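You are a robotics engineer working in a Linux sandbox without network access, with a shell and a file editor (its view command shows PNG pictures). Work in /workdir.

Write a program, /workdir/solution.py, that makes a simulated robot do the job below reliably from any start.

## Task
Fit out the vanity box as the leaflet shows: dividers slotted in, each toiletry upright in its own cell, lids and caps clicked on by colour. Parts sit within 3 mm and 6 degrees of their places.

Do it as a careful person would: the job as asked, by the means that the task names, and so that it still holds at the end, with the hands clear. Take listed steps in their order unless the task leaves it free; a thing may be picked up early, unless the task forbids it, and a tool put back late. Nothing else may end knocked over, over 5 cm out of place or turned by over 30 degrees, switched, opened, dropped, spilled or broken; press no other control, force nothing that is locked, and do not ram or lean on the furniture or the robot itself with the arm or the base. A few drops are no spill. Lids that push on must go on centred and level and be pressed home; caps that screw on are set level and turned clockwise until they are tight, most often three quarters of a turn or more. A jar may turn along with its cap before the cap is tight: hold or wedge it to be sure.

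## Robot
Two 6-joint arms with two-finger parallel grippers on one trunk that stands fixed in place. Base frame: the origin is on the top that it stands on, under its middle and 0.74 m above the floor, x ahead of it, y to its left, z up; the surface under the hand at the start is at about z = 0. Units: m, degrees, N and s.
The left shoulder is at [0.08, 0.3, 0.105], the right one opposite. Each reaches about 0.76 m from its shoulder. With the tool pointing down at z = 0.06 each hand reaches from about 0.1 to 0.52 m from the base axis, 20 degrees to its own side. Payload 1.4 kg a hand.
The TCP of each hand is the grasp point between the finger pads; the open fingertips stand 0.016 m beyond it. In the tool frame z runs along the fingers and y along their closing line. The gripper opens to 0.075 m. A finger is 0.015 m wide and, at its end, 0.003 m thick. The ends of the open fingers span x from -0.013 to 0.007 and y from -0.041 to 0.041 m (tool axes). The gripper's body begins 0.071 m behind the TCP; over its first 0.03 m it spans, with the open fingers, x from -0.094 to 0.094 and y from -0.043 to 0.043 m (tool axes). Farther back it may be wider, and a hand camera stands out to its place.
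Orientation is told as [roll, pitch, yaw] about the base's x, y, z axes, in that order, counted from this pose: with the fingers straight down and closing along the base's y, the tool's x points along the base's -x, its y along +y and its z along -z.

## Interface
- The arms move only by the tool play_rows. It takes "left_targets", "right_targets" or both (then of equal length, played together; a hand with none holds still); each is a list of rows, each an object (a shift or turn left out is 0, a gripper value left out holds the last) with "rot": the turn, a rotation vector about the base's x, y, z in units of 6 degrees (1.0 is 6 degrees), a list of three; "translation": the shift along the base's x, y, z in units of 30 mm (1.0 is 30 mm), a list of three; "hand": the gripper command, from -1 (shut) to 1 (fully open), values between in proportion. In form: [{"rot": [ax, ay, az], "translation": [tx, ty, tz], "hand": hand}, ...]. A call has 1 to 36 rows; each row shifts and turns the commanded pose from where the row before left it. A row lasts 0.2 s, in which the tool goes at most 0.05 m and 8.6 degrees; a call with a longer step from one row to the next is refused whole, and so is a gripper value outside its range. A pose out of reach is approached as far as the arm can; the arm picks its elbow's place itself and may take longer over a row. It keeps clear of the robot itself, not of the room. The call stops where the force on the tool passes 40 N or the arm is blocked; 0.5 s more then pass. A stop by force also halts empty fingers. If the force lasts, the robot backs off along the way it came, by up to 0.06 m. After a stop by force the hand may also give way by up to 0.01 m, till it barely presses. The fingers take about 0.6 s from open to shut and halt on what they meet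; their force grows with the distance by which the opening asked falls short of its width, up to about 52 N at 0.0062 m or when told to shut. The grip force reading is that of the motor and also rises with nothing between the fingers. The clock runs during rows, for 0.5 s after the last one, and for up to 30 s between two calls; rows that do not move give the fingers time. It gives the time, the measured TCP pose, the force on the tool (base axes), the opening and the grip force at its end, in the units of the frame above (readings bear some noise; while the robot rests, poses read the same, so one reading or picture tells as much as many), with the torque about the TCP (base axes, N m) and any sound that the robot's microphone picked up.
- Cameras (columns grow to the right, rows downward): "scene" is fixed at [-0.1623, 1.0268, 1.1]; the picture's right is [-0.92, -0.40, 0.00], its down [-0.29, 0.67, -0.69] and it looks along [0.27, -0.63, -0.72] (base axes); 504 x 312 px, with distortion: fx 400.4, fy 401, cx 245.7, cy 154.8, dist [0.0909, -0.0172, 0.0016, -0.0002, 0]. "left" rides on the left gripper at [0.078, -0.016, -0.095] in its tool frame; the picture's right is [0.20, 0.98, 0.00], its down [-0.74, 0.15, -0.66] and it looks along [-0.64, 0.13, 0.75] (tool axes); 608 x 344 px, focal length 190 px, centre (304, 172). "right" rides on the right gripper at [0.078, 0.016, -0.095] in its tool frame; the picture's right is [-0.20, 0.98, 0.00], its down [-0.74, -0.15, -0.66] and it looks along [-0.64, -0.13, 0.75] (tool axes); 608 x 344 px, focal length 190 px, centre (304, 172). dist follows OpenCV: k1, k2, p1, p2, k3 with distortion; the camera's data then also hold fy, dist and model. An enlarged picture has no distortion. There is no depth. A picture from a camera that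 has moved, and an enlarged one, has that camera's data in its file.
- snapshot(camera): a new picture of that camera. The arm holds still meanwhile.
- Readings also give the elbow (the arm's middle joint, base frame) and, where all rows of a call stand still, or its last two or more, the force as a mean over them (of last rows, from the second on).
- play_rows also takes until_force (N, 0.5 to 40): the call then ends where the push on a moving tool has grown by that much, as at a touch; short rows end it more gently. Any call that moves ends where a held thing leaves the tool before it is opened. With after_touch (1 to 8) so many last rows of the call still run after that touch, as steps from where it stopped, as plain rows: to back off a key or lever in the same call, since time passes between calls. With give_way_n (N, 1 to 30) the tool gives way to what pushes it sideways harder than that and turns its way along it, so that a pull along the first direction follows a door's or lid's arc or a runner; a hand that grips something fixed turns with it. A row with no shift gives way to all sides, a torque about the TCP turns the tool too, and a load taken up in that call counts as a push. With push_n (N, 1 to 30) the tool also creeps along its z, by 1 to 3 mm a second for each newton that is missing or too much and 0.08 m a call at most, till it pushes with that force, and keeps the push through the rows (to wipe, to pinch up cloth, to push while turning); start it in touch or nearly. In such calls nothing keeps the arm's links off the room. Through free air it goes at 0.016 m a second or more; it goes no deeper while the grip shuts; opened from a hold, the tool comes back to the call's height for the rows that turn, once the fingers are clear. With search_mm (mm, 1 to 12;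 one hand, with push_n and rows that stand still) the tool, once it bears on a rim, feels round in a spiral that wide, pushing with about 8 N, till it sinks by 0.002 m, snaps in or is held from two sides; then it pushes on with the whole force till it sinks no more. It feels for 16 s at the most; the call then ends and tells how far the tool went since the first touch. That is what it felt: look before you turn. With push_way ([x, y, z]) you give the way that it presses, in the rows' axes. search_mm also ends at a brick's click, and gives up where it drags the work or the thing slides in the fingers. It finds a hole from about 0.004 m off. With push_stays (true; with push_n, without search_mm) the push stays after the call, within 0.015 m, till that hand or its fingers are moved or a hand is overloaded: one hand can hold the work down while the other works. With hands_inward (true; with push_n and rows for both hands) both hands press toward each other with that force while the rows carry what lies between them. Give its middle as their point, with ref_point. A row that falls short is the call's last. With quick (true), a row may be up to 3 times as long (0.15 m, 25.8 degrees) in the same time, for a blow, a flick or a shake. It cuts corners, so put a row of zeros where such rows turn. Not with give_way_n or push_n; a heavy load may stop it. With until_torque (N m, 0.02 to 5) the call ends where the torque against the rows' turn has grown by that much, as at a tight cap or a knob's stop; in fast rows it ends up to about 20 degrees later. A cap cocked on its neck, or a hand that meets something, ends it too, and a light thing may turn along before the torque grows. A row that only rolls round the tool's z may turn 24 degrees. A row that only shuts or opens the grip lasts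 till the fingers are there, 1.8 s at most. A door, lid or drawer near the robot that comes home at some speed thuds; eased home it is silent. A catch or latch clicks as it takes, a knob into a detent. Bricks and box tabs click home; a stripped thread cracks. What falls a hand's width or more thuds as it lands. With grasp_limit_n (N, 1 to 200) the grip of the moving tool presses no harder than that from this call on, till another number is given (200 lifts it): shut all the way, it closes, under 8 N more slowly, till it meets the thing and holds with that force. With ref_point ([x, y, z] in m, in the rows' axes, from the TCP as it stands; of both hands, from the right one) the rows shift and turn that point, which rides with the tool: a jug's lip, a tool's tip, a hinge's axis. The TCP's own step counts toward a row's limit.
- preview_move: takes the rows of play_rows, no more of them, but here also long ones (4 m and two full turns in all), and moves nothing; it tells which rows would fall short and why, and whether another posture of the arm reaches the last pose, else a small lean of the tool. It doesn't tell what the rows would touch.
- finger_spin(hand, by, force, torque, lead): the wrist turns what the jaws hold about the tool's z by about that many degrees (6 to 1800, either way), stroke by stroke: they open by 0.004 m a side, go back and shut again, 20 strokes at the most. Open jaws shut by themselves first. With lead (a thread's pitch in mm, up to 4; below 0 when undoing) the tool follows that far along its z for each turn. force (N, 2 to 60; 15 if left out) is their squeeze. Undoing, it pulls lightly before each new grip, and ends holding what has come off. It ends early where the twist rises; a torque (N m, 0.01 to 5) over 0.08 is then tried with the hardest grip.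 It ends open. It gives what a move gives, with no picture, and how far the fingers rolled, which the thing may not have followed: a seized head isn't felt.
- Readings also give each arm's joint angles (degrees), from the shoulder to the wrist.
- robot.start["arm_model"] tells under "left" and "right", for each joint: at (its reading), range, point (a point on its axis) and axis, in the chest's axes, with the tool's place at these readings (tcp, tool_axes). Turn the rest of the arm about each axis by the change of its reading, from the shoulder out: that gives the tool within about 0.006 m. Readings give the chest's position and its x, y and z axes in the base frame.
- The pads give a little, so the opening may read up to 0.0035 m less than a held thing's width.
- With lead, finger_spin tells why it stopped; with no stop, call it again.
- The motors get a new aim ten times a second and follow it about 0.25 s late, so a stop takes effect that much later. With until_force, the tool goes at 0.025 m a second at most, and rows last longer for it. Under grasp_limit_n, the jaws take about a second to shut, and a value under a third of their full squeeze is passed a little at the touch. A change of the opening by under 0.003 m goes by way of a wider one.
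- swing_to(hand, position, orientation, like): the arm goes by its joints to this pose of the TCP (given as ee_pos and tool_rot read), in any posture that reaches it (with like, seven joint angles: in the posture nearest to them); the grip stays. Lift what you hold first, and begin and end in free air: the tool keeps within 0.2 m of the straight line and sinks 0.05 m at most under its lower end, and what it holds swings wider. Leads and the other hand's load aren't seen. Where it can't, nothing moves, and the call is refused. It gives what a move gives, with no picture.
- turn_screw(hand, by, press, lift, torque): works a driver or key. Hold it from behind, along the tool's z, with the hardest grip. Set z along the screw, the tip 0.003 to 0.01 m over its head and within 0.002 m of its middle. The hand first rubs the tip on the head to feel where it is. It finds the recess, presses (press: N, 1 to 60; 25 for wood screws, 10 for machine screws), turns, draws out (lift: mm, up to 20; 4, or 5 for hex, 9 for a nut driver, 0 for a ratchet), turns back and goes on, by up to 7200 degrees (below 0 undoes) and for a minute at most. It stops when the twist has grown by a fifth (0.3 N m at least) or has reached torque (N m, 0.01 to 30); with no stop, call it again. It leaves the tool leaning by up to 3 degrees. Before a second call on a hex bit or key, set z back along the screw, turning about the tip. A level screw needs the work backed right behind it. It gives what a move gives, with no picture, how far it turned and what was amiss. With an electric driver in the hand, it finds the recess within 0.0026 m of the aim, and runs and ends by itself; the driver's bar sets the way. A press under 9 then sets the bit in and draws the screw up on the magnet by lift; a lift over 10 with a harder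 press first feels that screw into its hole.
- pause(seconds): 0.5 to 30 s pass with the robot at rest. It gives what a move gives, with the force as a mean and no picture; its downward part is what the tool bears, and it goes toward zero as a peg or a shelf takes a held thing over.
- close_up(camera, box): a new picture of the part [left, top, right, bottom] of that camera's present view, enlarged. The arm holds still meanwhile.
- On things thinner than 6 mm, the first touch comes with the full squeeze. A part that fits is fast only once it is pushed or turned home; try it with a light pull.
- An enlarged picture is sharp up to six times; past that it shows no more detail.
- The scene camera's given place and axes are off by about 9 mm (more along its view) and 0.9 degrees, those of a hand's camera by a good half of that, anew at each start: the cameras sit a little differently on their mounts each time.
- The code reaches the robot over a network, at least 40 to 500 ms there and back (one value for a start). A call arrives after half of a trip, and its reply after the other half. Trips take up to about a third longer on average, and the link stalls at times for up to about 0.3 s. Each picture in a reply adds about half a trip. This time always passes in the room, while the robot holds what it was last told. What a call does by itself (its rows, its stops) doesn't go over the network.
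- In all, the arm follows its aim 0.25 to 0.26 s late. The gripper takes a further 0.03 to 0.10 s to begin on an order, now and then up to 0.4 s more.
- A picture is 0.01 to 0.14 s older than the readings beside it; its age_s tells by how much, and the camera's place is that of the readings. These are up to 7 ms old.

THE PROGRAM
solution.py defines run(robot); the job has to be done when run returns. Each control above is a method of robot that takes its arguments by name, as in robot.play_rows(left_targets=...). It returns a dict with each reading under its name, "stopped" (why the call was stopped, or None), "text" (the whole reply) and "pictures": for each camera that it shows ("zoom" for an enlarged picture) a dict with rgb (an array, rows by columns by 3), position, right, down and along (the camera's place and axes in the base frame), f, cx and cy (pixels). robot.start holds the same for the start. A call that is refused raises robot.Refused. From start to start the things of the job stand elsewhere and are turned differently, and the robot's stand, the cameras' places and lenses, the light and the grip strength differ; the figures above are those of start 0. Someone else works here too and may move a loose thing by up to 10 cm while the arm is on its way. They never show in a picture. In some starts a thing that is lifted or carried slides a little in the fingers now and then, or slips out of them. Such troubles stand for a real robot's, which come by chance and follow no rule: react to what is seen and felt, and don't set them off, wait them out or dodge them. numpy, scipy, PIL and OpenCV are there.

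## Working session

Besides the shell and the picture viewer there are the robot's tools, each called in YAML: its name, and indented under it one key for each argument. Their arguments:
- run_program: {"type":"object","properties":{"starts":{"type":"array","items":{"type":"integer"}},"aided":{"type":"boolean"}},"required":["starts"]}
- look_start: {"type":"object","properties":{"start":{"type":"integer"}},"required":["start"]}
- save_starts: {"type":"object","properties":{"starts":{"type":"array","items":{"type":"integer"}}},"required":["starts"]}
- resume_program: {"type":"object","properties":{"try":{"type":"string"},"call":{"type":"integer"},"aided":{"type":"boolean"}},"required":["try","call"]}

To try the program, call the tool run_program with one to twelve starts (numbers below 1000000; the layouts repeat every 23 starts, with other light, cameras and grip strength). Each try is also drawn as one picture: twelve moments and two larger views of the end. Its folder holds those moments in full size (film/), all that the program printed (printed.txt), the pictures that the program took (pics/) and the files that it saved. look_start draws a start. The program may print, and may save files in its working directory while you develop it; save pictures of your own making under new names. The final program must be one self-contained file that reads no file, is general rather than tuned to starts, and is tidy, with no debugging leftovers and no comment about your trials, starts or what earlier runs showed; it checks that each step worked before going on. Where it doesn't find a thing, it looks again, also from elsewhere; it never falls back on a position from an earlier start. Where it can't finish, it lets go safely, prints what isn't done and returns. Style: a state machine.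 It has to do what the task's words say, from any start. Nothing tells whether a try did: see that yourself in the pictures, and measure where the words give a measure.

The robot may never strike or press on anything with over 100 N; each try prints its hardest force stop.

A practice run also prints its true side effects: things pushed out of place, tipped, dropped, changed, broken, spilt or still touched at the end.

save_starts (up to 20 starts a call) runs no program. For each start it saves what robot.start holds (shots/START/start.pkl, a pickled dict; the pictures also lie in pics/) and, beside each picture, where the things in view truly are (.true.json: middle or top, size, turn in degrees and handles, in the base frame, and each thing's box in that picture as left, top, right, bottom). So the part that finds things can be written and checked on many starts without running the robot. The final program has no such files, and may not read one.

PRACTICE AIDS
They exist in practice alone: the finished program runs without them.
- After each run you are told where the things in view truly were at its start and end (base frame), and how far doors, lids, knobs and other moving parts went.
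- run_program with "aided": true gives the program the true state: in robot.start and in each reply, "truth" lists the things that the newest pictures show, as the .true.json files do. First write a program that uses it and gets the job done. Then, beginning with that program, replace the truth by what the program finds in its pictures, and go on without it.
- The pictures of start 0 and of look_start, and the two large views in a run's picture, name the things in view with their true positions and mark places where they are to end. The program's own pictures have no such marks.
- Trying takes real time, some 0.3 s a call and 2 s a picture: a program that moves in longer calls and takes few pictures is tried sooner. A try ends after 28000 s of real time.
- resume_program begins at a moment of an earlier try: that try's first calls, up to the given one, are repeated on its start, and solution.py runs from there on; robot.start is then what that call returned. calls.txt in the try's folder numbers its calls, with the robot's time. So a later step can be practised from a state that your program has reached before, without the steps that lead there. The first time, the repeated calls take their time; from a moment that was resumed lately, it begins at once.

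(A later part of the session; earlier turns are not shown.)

View /workdir/dev/a.png

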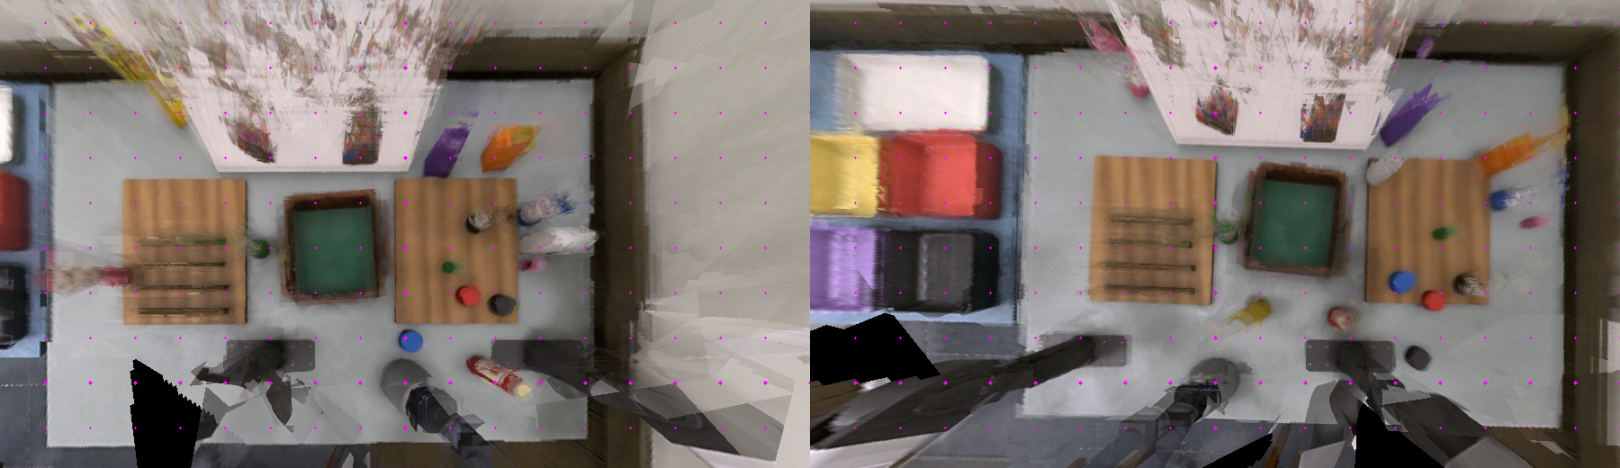

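```bash
cd /workdir && ls && wc -l src/*.py && cat build.sh && ls dev runs
```

```text
build.sh
dev
pics
runs
shots
solution.py
src
start0
  114 src/a_geometry.py
   52 src/b_paints.py
  187 src/c_solids.py
  133 src/d_shapes.py
  193 src/e_view.py
   99 src/f_kinematics.py
  211 src/g_arm.py
   93 src/h_search.py
  160 src/i_paths.py
   61 src/j_calibration.py
 1303 total
#!/bin/bash
# build.sh            -> final solution.py ;  build.sh dev/x.py ... -> development build with the recorder
cd /workdir; if [ $# = 0 ]; then cat src/*.py > solution.py; else cat src/*.py "$@" dev/recorder.py > solution.py; fi
python3 -c "import ast;ast.parse(open('/workdir/solution.py').read())"
dev:
a.png
all.py
b.png
boxfits.pkl
c1.py
c10.py
c11.py
c12.py
c13.py
c14.py
c15.py
c2.py
c3.py
c4.py
c5.py
c6.py
c7.py
c8.py
c9.py
core.py
itemfits.pkl
kin.py
log.pkl
mock.py
mv.py
plot.py
recorder.py
sc0.png
sc1.png
sc2.png
sc3.png
sc4.png
t1.py
t2.py
tab.py
tile.py
v1.py
x1.py
x2.py
x3.py
x4.py
x5.py
x6.py
x7.py

runs:
002_start1
004_start4
005_start9
006_start1
006_start3
006_start32
006_start9
007_start5
008_start12
008_start9
009_start12
009_start9
010_start3
010_start9
011_start0
011_start14
012_start0
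012_start14
013_start1
```

```bash
cd /workdir && cat src/a_geometry.py src/b_paints.py src/c_solids.py src/d_shapes.py
```

```text
"""Fits out the vanity box: dividers, toiletries, caps and lids, in the leaflet's order.

Known shapes are fitted to the edges in the hand cameras' pictures, grasps and paths are planned
against those shapes, and a state machine (at the end of the file) takes each part to its place
and checks it there.
"""
import itertools
from functools import cached_property, lru_cache

import cv2
import numpy as np
from scipy.optimize import least_squares
from scipy.spatial import ConvexHull
from scipy.spatial.distance import cdist
from scipy.spatial.transform import Rotation

MM = 0.001
DEG = np.pi / 180
EX, EY, EZ = np.eye(3)
SIDES = {"left": 1, "right": -1}


# ---------------------------------------------------------------- poses (4 x 4 matrices)

def unit(v):
    v = np.asarray(v, float)
    return v / np.maximum(np.linalg.norm(v, axis=-1, keepdims=True), 1e-12)


def norm(v):
    return np.linalg.norm(v, axis=-1)


def rot(w):
    """The rotation matrix of a rotation vector."""
    return cv2.Rodrigues(np.asarray(w, float).reshape(3))[0]


def rotvec(R):
    return Rotation.from_matrix(R[..., :3, :3]).as_rotvec()


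def spin(axis, angles):
    """Rotation matrices about the x, y or z axis (0, 1, 2)."""
    i, j = (axis + 1) % 3, (axis + 2) % 3
    R = np.zeros(np.shape(angles) + (3, 3))
    R[..., axis, axis] = 1
    R[..., i, i] = R[..., j, j] = np.cos(angles)
    R[..., j, i] = np.sin(angles)
    R[..., i, j] = -R[..., j, i]
    return R


def pose(p=(0, 0, 0), R=np.eye(3)):
    """A pose, or an array of poses, from places and rotation matrices."""
    T = np.zeros(np.broadcast_shapes(np.shape(p)[:-1], np.shape(R)[:-2]) + (4, 4))
    T[..., :3, :3], T[..., :3, 3], T[..., 3, 3] = R, p, 1
    return T


def inv(T):
    return pose(-T[:3, :3].T @ T[:3, 3], T[:3, :3].T)


def apply(T, points):
    """The points as carried by a pose, or by each of an array of poses."""
    place = T[..., :3, 3] if np.ndim(points) == 1 else T[..., None, :3, 3]
    return np.asarray(points) @ np.swapaxes(T[..., :3, :3], -1, -2) + place


def shifted(T, shift):
    return pose(T[..., :3, 3] + shift, T[..., :3, :3])


def turned(T, w, about):
    """T turned by the rotation vector w about a point."""
    R = rot(w)
    return pose(about + R @ (T[:3, 3] - about), R @ T[:3, :3])


def nudged(T, twist):
    """T shifted by twist[:3] and turned about its own origin by twist[3:]."""
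    return pose(T[:3, 3] + twist[:3], rot(twist[3:]) @ T[:3, :3])


def twist_to(A, B):
    """The twist that nudges A to B."""
    return np.concatenate([B[..., :3, 3] - A[..., :3, 3], rotvec(B @ np.swapaxes(pose(R=A[..., :3, :3]), -1, -2))], -1)


def turn_between(a, b):
    """The shortest rotation vector from direction a to direction b."""
    axis = np.cross(a, b)
    if norm(axis) < 1e-9:
        axis = np.cross(a, [0.3, 0.8, 0.5])
    return unit(axis) * angle_between(a, b)


def angle_between(a, b):
    return np.arccos(np.clip(np.sum(unit(a) * unit(b), axis=-1), -1, 1))


def heading(v):
    return np.arctan2(v[1], v[0])


def flat_pose(x, y, yaw=0.0, z=0.0):
    return pose((x, y, z), rot(yaw * EZ))


def wrap(angle, period=2 * np.pi):
    return (angle + period / 2) % period - period / 2


# ---------------------------------------------------------------- colours

# Against the table's grey: hue (degrees), its spread, range of saturation, range of brightness.
PAINTS = {
    "any": None,
    "table": (0, 180, (0.0, 0.04), (0.45, 1.5)),
    "board": (25, 8, (0.3, 0.6), (0.4, 1.4)),
    "wood": (10, 15, (0.15, 0.7), (0.1, 1.0)),
    "felt": (150, 20, (0.15, 0.7), (0.12, 0.9)),
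    "brass": (45, 10, (0.35, 0.9), (0.3, 1.2)),
    "ply": (40, 15, (0.1, 0.3), (0.45, 1.8)),
    "white": (0, 180, (0.0, 0.08), (0.7, 2.0)),
    "steel": (0, 180, (0.0, 0.08), (0.3, 2.0)),
    "black": (0, 180, (0.0, 0.1), (0.1, 0.55)),
    "pink": (-20, 10, (0.25, 0.6), (0.5, 1.6)),
    "green": (130, 12, (0.45, 1.0), (0.2, 1.0)),
    "yellow": (50, 6, (0.6, 1.0), (0.45, 1.5)),
    "orange": (22, 6, (0.65, 1.1), (0.4, 1.4)),
    "purple": (-90, 15, (0.3, 0.7), (0.25, 1.0)),
    "blue": (-148, 10, (0.45, 1.0), (0.3, 1.1)),
    "red": (0, 8, (0.7, 1.4), (0.25, 1.0)),
    "balm": (40, 10, (0.3, 0.6), (0.8, 1.8)),
    "clay": (48, 12, (0.12, 0.35), (0.8, 1.8)),
    "label": None,
}
PAINT = {name: i for i, name in enumerate(PAINTS)}
PAINT_NAMES = list(PAINTS)


def tones(rgb, white):
    """Two chroma coordinates and the logarithm of brightness, against the table's colour."""
    c = rgb / white
    level = c.mean(-1) + 0.02
    return np.stack([(2 * c[..., 0] - c[..., 1] - c[..., 2]) / (3 * level),
                     (c[..., 1] - c[..., 2]) / (np.sqrt(3) * level), np.log(level)], -1)


def likeness(tone, paint):
    """How well tones suit a paint, from 0 to 1."""
    if PAINTS[paint] is None:
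        return np.ones(tone.shape[:-1], np.float32)
    hue, spread, (pale, deep), (dark, bright) = PAINTS[paint]
    x, y, level = tone[..., 0], tone[..., 1], tone[..., 2]
    saturation = np.hypot(x, y)
    off_hue = np.maximum(np.abs(wrap(np.arctan2(y, x) - hue * DEG)) - spread * DEG, 0) * saturation
    off_saturation = saturation - np.clip(saturation, pale, deep)
    off_level = level - np.clip(level, np.log(dark), np.log(bright))
    noise = 0.03 + 0.012 * np.exp(-level) + 0.04 * saturation
    miss = (off_hue ** 2 + off_saturation ** 2) / noise ** 2 + (off_level / 0.2) ** 2
    return (1 / (1 + miss * miss)).astype(np.float32)


# ---------------------------------------------------------------- solids

class Shape:
    """What all solids share. Each has corners, and can cast rays, give its lines and tell distances."""

    @cached_property
    def bounds(self):
        return self.corners.min(0), self.corners.max(0)

    @cached_property
    def reach(self):
        return norm(self.corners - np.mean(self.bounds, 0)).max()

    @cached_property
    def skin(self):
        """Points spread evenly over the surface, their normals and paints, and the area of each."""
        rng, middle, hits = np.random.default_rng(0), np.mean(self.bounds, 0), []
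        for way in unit(rng.normal(size=(60, 3))):
            eye = middle + 30 * self.reach * way
            rays = unit(rng.uniform(*self.bounds, (60, 3)) - eye)
            depth, normal, paint = self.cast(eye, rays)
            hits.append(np.c_[eye + rays * np.minimum(depth, 99)[:, None], normal, paint][depth < 99])
        hits = np.vstack(hits)
        hits = hits[spread_out(hits[:, :3], 140 if self.reach < 0.06 else 260)]
        return hits[:, :3], hits[:, 3:6], hits[:, 6].astype(int), ConvexHull(self.corners).area / len(hits)


def spread_out(points, count):
    """The indices of so many of the points, each as far as can be from those before it."""
    chosen, gaps = [], np.full(len(points), np.inf)
    for _ in range(min(count, len(points))):
        chosen.append(gaps.argmax())
        gaps = np.minimum(gaps, norm(points - points[chosen[-1]]))
    return np.array(chosen, int)


class Blocks(Shape):
    """Convex solids, each given by its corners and its paint."""

    def __init__(self, solids):
        planes, edges = [], []
        for corners, _ in solids:
            hull = ConvexHull(corners)
            planes.append(np.unique(hull.equations.round(7), axis=0))
            for i, face in enumerate(hull.simplices):
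                for k, j in enumerate(hull.neighbors[i]):
                    if j > i and hull.equations[i, :3] @ hull.equations[j, :3] < 0.98:
                        edges.append(hull.points[np.delete(face, k)])
        most = max(map(len, planes))
        self.planes = np.array([np.resize(p, (most, 4)) for p in planes])
        self.paints = np.array([PAINT[paint] for _, paint in solids])
        self.edges = np.array(edges)
        self.corners = np.vstack([corners for corners, _ in solids])

    def cast(self, eye, rays):
        """Depth, normal and paint where each ray first meets a solid."""
        count, most, _ = self.planes.shape
        normals = self.planes[..., :3]
        height = normals @ eye + self.planes[..., 3]
        slope = (rays @ normals.reshape(-1, 3).T).reshape(-1, count, most)
        t = -height / np.where(np.abs(slope) < 1e-12, 1e-12, slope)
        inward = np.where(slope <= -1e-12, t, -np.inf)
        enter, leave = inward.max(2), np.where(slope > -1e-12, t, np.inf).min(2)
        enter = np.where((enter < leave) & (enter > 0), enter, np.inf)
        each, first = np.arange(len(rays)), enter.argmin(1)
        return enter[each, first], normals[first, inward[each, first].argmax(1)], self.paints[first]

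    def lines(self, eye):
        return self.edges

    def distance(self, points):
        """How far the points lie outside, at least; below zero inside."""
        count, most, _ = self.planes.shape
        flat = self.planes.reshape(-1, 4)
        return (points @ flat[:, :3].T + flat[:, 3]).reshape(-1, count, most).max(2).min(1)


class Lathe(Shape):
    """A solid of revolution about z: a profile of (radius, height in mm, paint of the band from there on)."""

    def __init__(self, profile):
        self.nodes = np.array([node[:2] for node in profile], float) * MM
        self.paints = np.array([PAINT[node[2]] for node in profile[:-1]])
        (self.r0, self.z0), (self.dr, self.dz) = self.nodes[:-1].T, np.diff(self.nodes, axis=0).T
        a = np.linspace(0, 2 * np.pi, 49)
        rings = np.array([np.c_[r * np.cos(a), r * np.sin(a), z + 0 * a] for r, z in self.nodes if r > 0])
        self.rings = np.stack([rings[:, :-1], rings[:, 1:]], 2).reshape(-1, 2, 3)
        self.corners = rings[:, :-1:3].reshape(-1, 3)
        self.outline = np.unique(ConvexHull(np.vstack([self.nodes, self.nodes * [-1, 1]])).equations, axis=0)

    def cast(self, eye, rays):
        flat = np.abs(self.dz) < 1e-9
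        k = self.dr / np.where(flat, 1, self.dz)
        radius = self.r0 + k * (eye[2] - self.z0)
        dz = np.where(np.abs(rays[:, 2:]) < 1e-9, 1e-9, rays[:, 2:])
        a = (rays[:, :2] ** 2).sum(1, keepdims=True) - (k * dz) ** 2
        a = np.where(np.abs(a) < 1e-12, 1e-12, a)
        b = rays[:, :2] @ eye[:2, None] - radius * k * dz
        root = b * b - a * (eye[:2] @ eye[:2] - radius ** 2)
        wide = np.sqrt(np.maximum(root, 0))
        t = np.where(flat, (self.z0 - eye[2]) / dz, (-b - np.sign(self.dz) * wide) / a)
        x, y = eye[0] + t * rays[:, :1], eye[1] + t * rays[:, 1:2]
        along = np.where(flat, (np.hypot(x, y) - self.r0) / np.where(flat, self.dr, 1),
                         (eye[2] + t * dz - self.z0) / np.where(flat, 1, self.dz))
        t = np.where((flat | (root > 0)) & (along >= 0) & (along <= 1) & (t > 0), t, np.inf)
        each, first = np.arange(len(rays)), t.argmin(1)
        out = unit(np.c_[x[each, first], y[each, first]])
        return t[each, first], unit(np.c_[out * self.dz[first, None], -self.dr[first]]), self.paints[first]

    def lines(self, eye):
        """The rings, and the lines along which the sight from the eye grazes the bands."""
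        band = self.dz > 0.4 * MM
        r0, z0, dr, dz = self.r0[band], self.z0[band], self.dr[band], self.dz[band]
        cos = (r0 + dr / dz * (eye[2] - z0)) / max(np.hypot(*eye[:2]), 1e-9)
        lines = [self.rings]
        for sign in (-1, 1):
            a = heading(eye) + sign * np.arccos(np.clip(cos, -1, 1))
            ends = [np.c_[r * np.cos(a), r * np.sin(a), z] for r, z in ((r0, z0), (r0 + dr, z0 + dz))]
            lines.append(np.stack(ends, 1)[np.abs(cos) < 1])
        return np.vstack(lines)

    def distance(self, points):
        flat = np.c_[np.hypot(points[:, 0], points[:, 1]), points[:, 2]]
        return (flat @ self.outline[:, :2].T + self.outline[:, 2]).max(1)


class Balls(Shape):
    """A chain of balls, for the links of an arm."""

    def __init__(self, centres, radii):
        self.centres, self.radii = centres, radii
        self.corners = np.vstack([centres - radii[:, None], centres + radii[:, None]])

    def cast(self, eye, rays):
        to = self.centres - eye
        along = rays @ to.T
        inside = self.radii ** 2 - (to * to).sum(1) + along ** 2
        depth = np.where((inside > 0) & (along > 0), along - np.sqrt(np.abs(inside)), np.inf).min(1)
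        return depth, -rays, np.full(len(rays), PAINT["any"])

    def distance(self, points):
        return (cdist(points, self.centres) - self.radii).min(1)


def cuboid(x, y, z, paint):
    """A solid for Blocks from its ranges in mm."""
    return np.array(list(itertools.product(x, y, z)), float) * MM, paint


class Thing:
    """A shape at a pose T, which is None while the thing is not found."""

    def __init__(self, name, shape, T=None, paint=None):
        self.name, self.shape, self.T, self.paint = name, shape, T, paint
        self.middle, self.reach = np.mean(shape.bounds, 0), shape.reach

    def at(self, T):
        return Thing(self.name, self.shape, T, self.paint)

    @property
    def centre(self):
        return apply(self.T, self.middle)

    @property
    def corners(self):
        return apply(self.T, self.shape.corners)

    def distance(self, points):
        return self.shape.distance((points - self.T[:3, 3]) @ self.T[:3, :3])


def cast(things, eye, rays):
    """For unit rays: the index of the thing first met (-1 for none), the depth, the normal and the paint."""
    which, depth = np.full(len(rays), -1), np.full(len(rays), np.inf)
    normal, paint = np.zeros((len(rays), 3)), np.full(len(rays), PAINT["any"])
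    for i, thing in enumerate(things):
        to = thing.centre - eye
        near = np.flatnonzero(to @ to - np.maximum(rays @ to, 0) ** 2 < thing.reach ** 2)
        if len(near):
            R = thing.T[:3, :3]
            t, n, p = thing.shape.cast((eye - thing.T[:3, 3]) @ R, rays[near] @ R)
            won = t < depth[near]
            near = near[won]
            which[near], depth[near], normal[near], paint[near] = i, t[won], n[won] @ R.T, p[won]
    return which, depth, normal, paint


# ---------------------------------------------------------------- the box and its parts (mm; origin in the middle of the foot)

FLOOR, RIM = 9.0, 46.0
COLUMN, ROW = 63.0, 57.0


def box_shape():
    inner, wall, pitch, slot = (92, 83), (96, 87), (COLUMN, ROW), 7.7
    solids = [cuboid((-wall[0], wall[0]), (-wall[1], wall[1]), (0, FLOOR - 0.1), "wood"),
              cuboid((-inner[0], inner[0]), (-inner[1], inner[1]), (1, FLOOR), "felt")]
    for s in (-1, 1):
        solids.append(cuboid((s * wall[0], s * 104), (-95, 95), (0, RIM), "wood"))
        solids.append(cuboid((-wall[0], wall[0]), (s * wall[1], s * 95), (0, RIM), "wood"))
        for axis in (0, 1):
            end, a, b = wall[1 - axis], (pitch[1 - axis] - slot) / 2, (pitch[1 - axis] + slot) / 2
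            for span in ((-end, -b), (-a, a), (b, end)):
                ranges = [(s * inner[axis], s * wall[axis]), span]
                solids.append(cuboid(ranges[axis], ranges[1 - axis], (FLOOR - 0.1, RIM), "wood"))
    return Blocks(solids)


def divider_shape(length, pitch, notches_up):
    notched, whole = ((17, 34), (0, 17)) if notches_up else ((0, 17), (17, 34))
    end, a, b = length / 2, pitch / 2 - 3, pitch / 2 + 3
    return Blocks([cuboid((-end, end), (-2.5, 2.5), whole, "ply")]
                  + [cuboid(span, (-2.5, 2.5), notched, "ply") for span in ((-end, -b), (-a, a), (b, end))])


def turned_shape(*bands):
    """A Lathe from its outline, foot first, as (radius, height, paint from there on); both ends are bevelled."""
    (foot, _, paint), (top, height, top_paint) = bands[0], bands[-1]
    return Lathe([(0, 0, paint), (foot - 1.5, 0, paint), (foot, 1.5, paint), *bands[1:-1],
                  (top, height - 1.3, bands[-2][2]), (top - 1.3, height, top_paint), (0, height, None)])


def bottle_shape(paint, height, collar, neck):
    shoulder, neck_foot = height - 24, height - 11
    return turned_shape((21.5, 0, paint), (21.5, 0.38 * shoulder, "label"), (21.5, 0.94 * shoulder, paint),
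                        (21.5, shoulder, paint), (collar, neck_foot, paint), (neck, neck_foot, "white"),
                        (neck, height, "white"))


def pot_shape(paint, filling, radius):
    return Lathe([(0, 0, paint), (radius - 1.5, 0, paint), (radius, 1.5, paint), (radius, 12, "label"),
                  (radius, 43.5, paint), (radius, 46.5, paint), (radius - 3.6, 46.5, paint), (radius - 3.6, 53.7, paint),
                  (radius - 4.9, 55, paint), (radius - 6, 55, filling), (0, 55, None)])


def cover_shape(paint, radius, height, bore, depth):
    return Lathe([(0, depth, paint), (bore, depth, paint), (bore, 0, paint), (radius, 0, paint),
                  (radius, height - 1.5, paint), (radius - 1.5, height, paint), (0, height, None)])


class Part(Thing):
    """A thing that goes into the box.

    kind is "divider", "round", "carton" or "cover"; home is its pose in the box's frame, or for a cover in that of
    its host; band is the range of heights (mm) at which the fingers can hold it.
    """

    def __init__(self, name, kind, shape, paint, home, band, host=None):
        super().__init__(name, shape, None, paint)
        self.kind, self.home, self.band, self.host = kind, home, band, host
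        self.round = isinstance(shape, Lathe)
        self.size = shape.bounds[1] - shape.bounds[0]
        self.placed = False


def leaflet_parts():
    """The parts in the leaflet's order. The box's front is at its -y; columns and rows count from the middle cell."""
    def cell(column, row, yaw=0):
        return flat_pose(column * COLUMN * MM, row * ROW * MM, yaw * DEG, FLOOR * MM)

    def cover(name, host, shape, seat):
        return Part(name, "cover", shape, host.paint, pose(seat * MM * EZ), (0, shape.bounds[1][2] / MM), host)

    def carton(name, paint, height, column):
        shape = Blocks([cuboid((-25, 25), (-21.5, 21.5), (0, height), paint)])
        return Part(name, "carton", shape, paint, cell(column, 0), (10, height))

    long, short = divider_shape(191, COLUMN, True), divider_shape(173, ROW, False)
    dividers = [Part("long divider", "divider", long, "ply", cell(0, s / 2), (14, 34)) for s in (1, -1)]
    dividers += [Part("short divider", "divider", short, "ply", cell(s / 2, 0, 90), (14, 34)) for s in (-1, 1)]
    rose = Part("rose water bottle", "round", bottle_shape("pink", 84, 12, 8), "pink", cell(-1, 1), (15, 60))
    oil = Part("hair oil bottle", "round", bottle_shape("green", 94, 13, 9.5), "green", cell(0, 1), (15, 70))
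    talc = Part("talc tin", "round", turned_shape((22.5, 0, "yellow"), (22.5, 86, "yellow"), (16.3, 94, "yellow"),
                                                  (14, 94, "steel"), (14, 102, "steel")), "yellow", cell(1, 1), (20, 86))
    caps = [cover("hair oil cap", oil, cover_shape("green", 13.3, 19, 10.5, 13), 83),
            cover("rose water cap", rose, cover_shape("pink", 11.8, 19, 9, 13), 73)]
    tub = Part("cotton bud tub", "round", turned_shape((22, 0, "white"), (22, 69.5, "white"), (23, 69.5, "white"),
                                                       (23, 79, "white")), "white", cell(-1, 0), (15, 68))
    cartons = [carton("sandal soap carton", "orange", 66, 0), carton("henna carton", "purple", 76, 1)]
    pots, lids = [], []
    for column, name, paint, filling, radius in ((-1, "cold cream", "blue", "white", 23.5), (0, "balm", "red", "balm", 21.5),
                                                 (1, "face clay", "black", "clay", 22.5)):
        pots.append(Part(name + " pot", "round", pot_shape(paint, filling, radius), paint, cell(column, -1), (12, 46.5)))
        lids.append(cover(name + " lid", pots[-1], cover_shape(paint, radius, 13, radius - 3, 9), 46.5))
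    return dividers + [rose, oil, talc] + caps + [tub] + cartons + pots + lids


# ---------------------------------------------------------------- the robot's own shape (mm, in the tool's frame)

# A finger, level by level: z, its far and near edge in x, its inner and outer face in y from the pad.
FINGER_LEVELS = np.array([(16, -4.1, 7, 0, 2.6), (3, -15, 7.4, 0, 4.7), (-12, -27.2, 7.5, 0.6, 7.2),
                          (-35, -47.6, 8.4, 1.9, 15.8), (-50, -71.3, 6.3, 4.1, 24.4), (-61, -94, 5.6, 3, 26.2)])
FINGERS = {s: Blocks([(np.array([(x, s * y, z) for z, far, near, *ys in pair for x in (far, near) for y in ys]) * MM, "black")
                      for pair in zip(FINGER_LEVELS, FINGER_LEVELS[1:])]) for s in (-1, 1)}
SLIDES = {s: Blocks([cuboid((-44, 7), (s * 26, -s * 42), (-68, -59), "any")]) for s in (-1, 1)}
PALM = Blocks([cuboid((-85, 9), (-44, 44), (-83, -62), "any"), cuboid((-72, -14), (-30, 30), (-190, -83), "any")])
WIDEST = 0.075


def hand_things(side, T, width):
    """The fingers, then the rest of the hand that its own camera sees."""
    jaws = {s: T @ pose(s * width / 2 * EY) for s in (-1, 1)}
    return ([Thing("finger", FINGERS[s], jaws[s]) for s in (-1, 1)]
            + [Thing("slide", SLIDES[SIDES[side]], jaws[SIDES[side]]), Thing("palm", PALM, T)])


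@lru_cache(maxsize=None)
def hand_balls(side, width_mm):
    """Centres and radii of balls that cover the hand; on the fingers they are mere points."""
    balls = []
    for z in (16, 12, 8, 4, 0, -4, -8, -12, -17, -22, -28, -35, -42, -50, -56, -61, -68):
        far, near, inner, outer = (np.interp(-z, -FINGER_LEVELS[:, 0], FINGER_LEVELS[:, k]) for k in range(1, 5))
        section = [(x, outer) for x in np.linspace(far, near, int((near - far) / (6 - z / 8)) + 2)]
        section += [(x, inner) for x in np.linspace(far, near, 3)]
        balls += [(x, s * (width_mm / 2 + y), z, 0) for x, y in section for s in (-1, 1)]
    balls += [(x, y, -70, 14) for x in np.linspace(-76, -4, 5) for y in np.linspace(-32, 32, 5)]
    balls += [(-44, 0, z, 32) for z in (-105, -135, -165)]
    balls += [(x, -SIDES[side] * 9, -116, 12) for x in (0, 20, 40, 60)] + [(86, -SIDES[side] * 18, -104, 20)]
    balls = np.array(balls) * MM
    return balls[:, :3], balls[:, 3]
```

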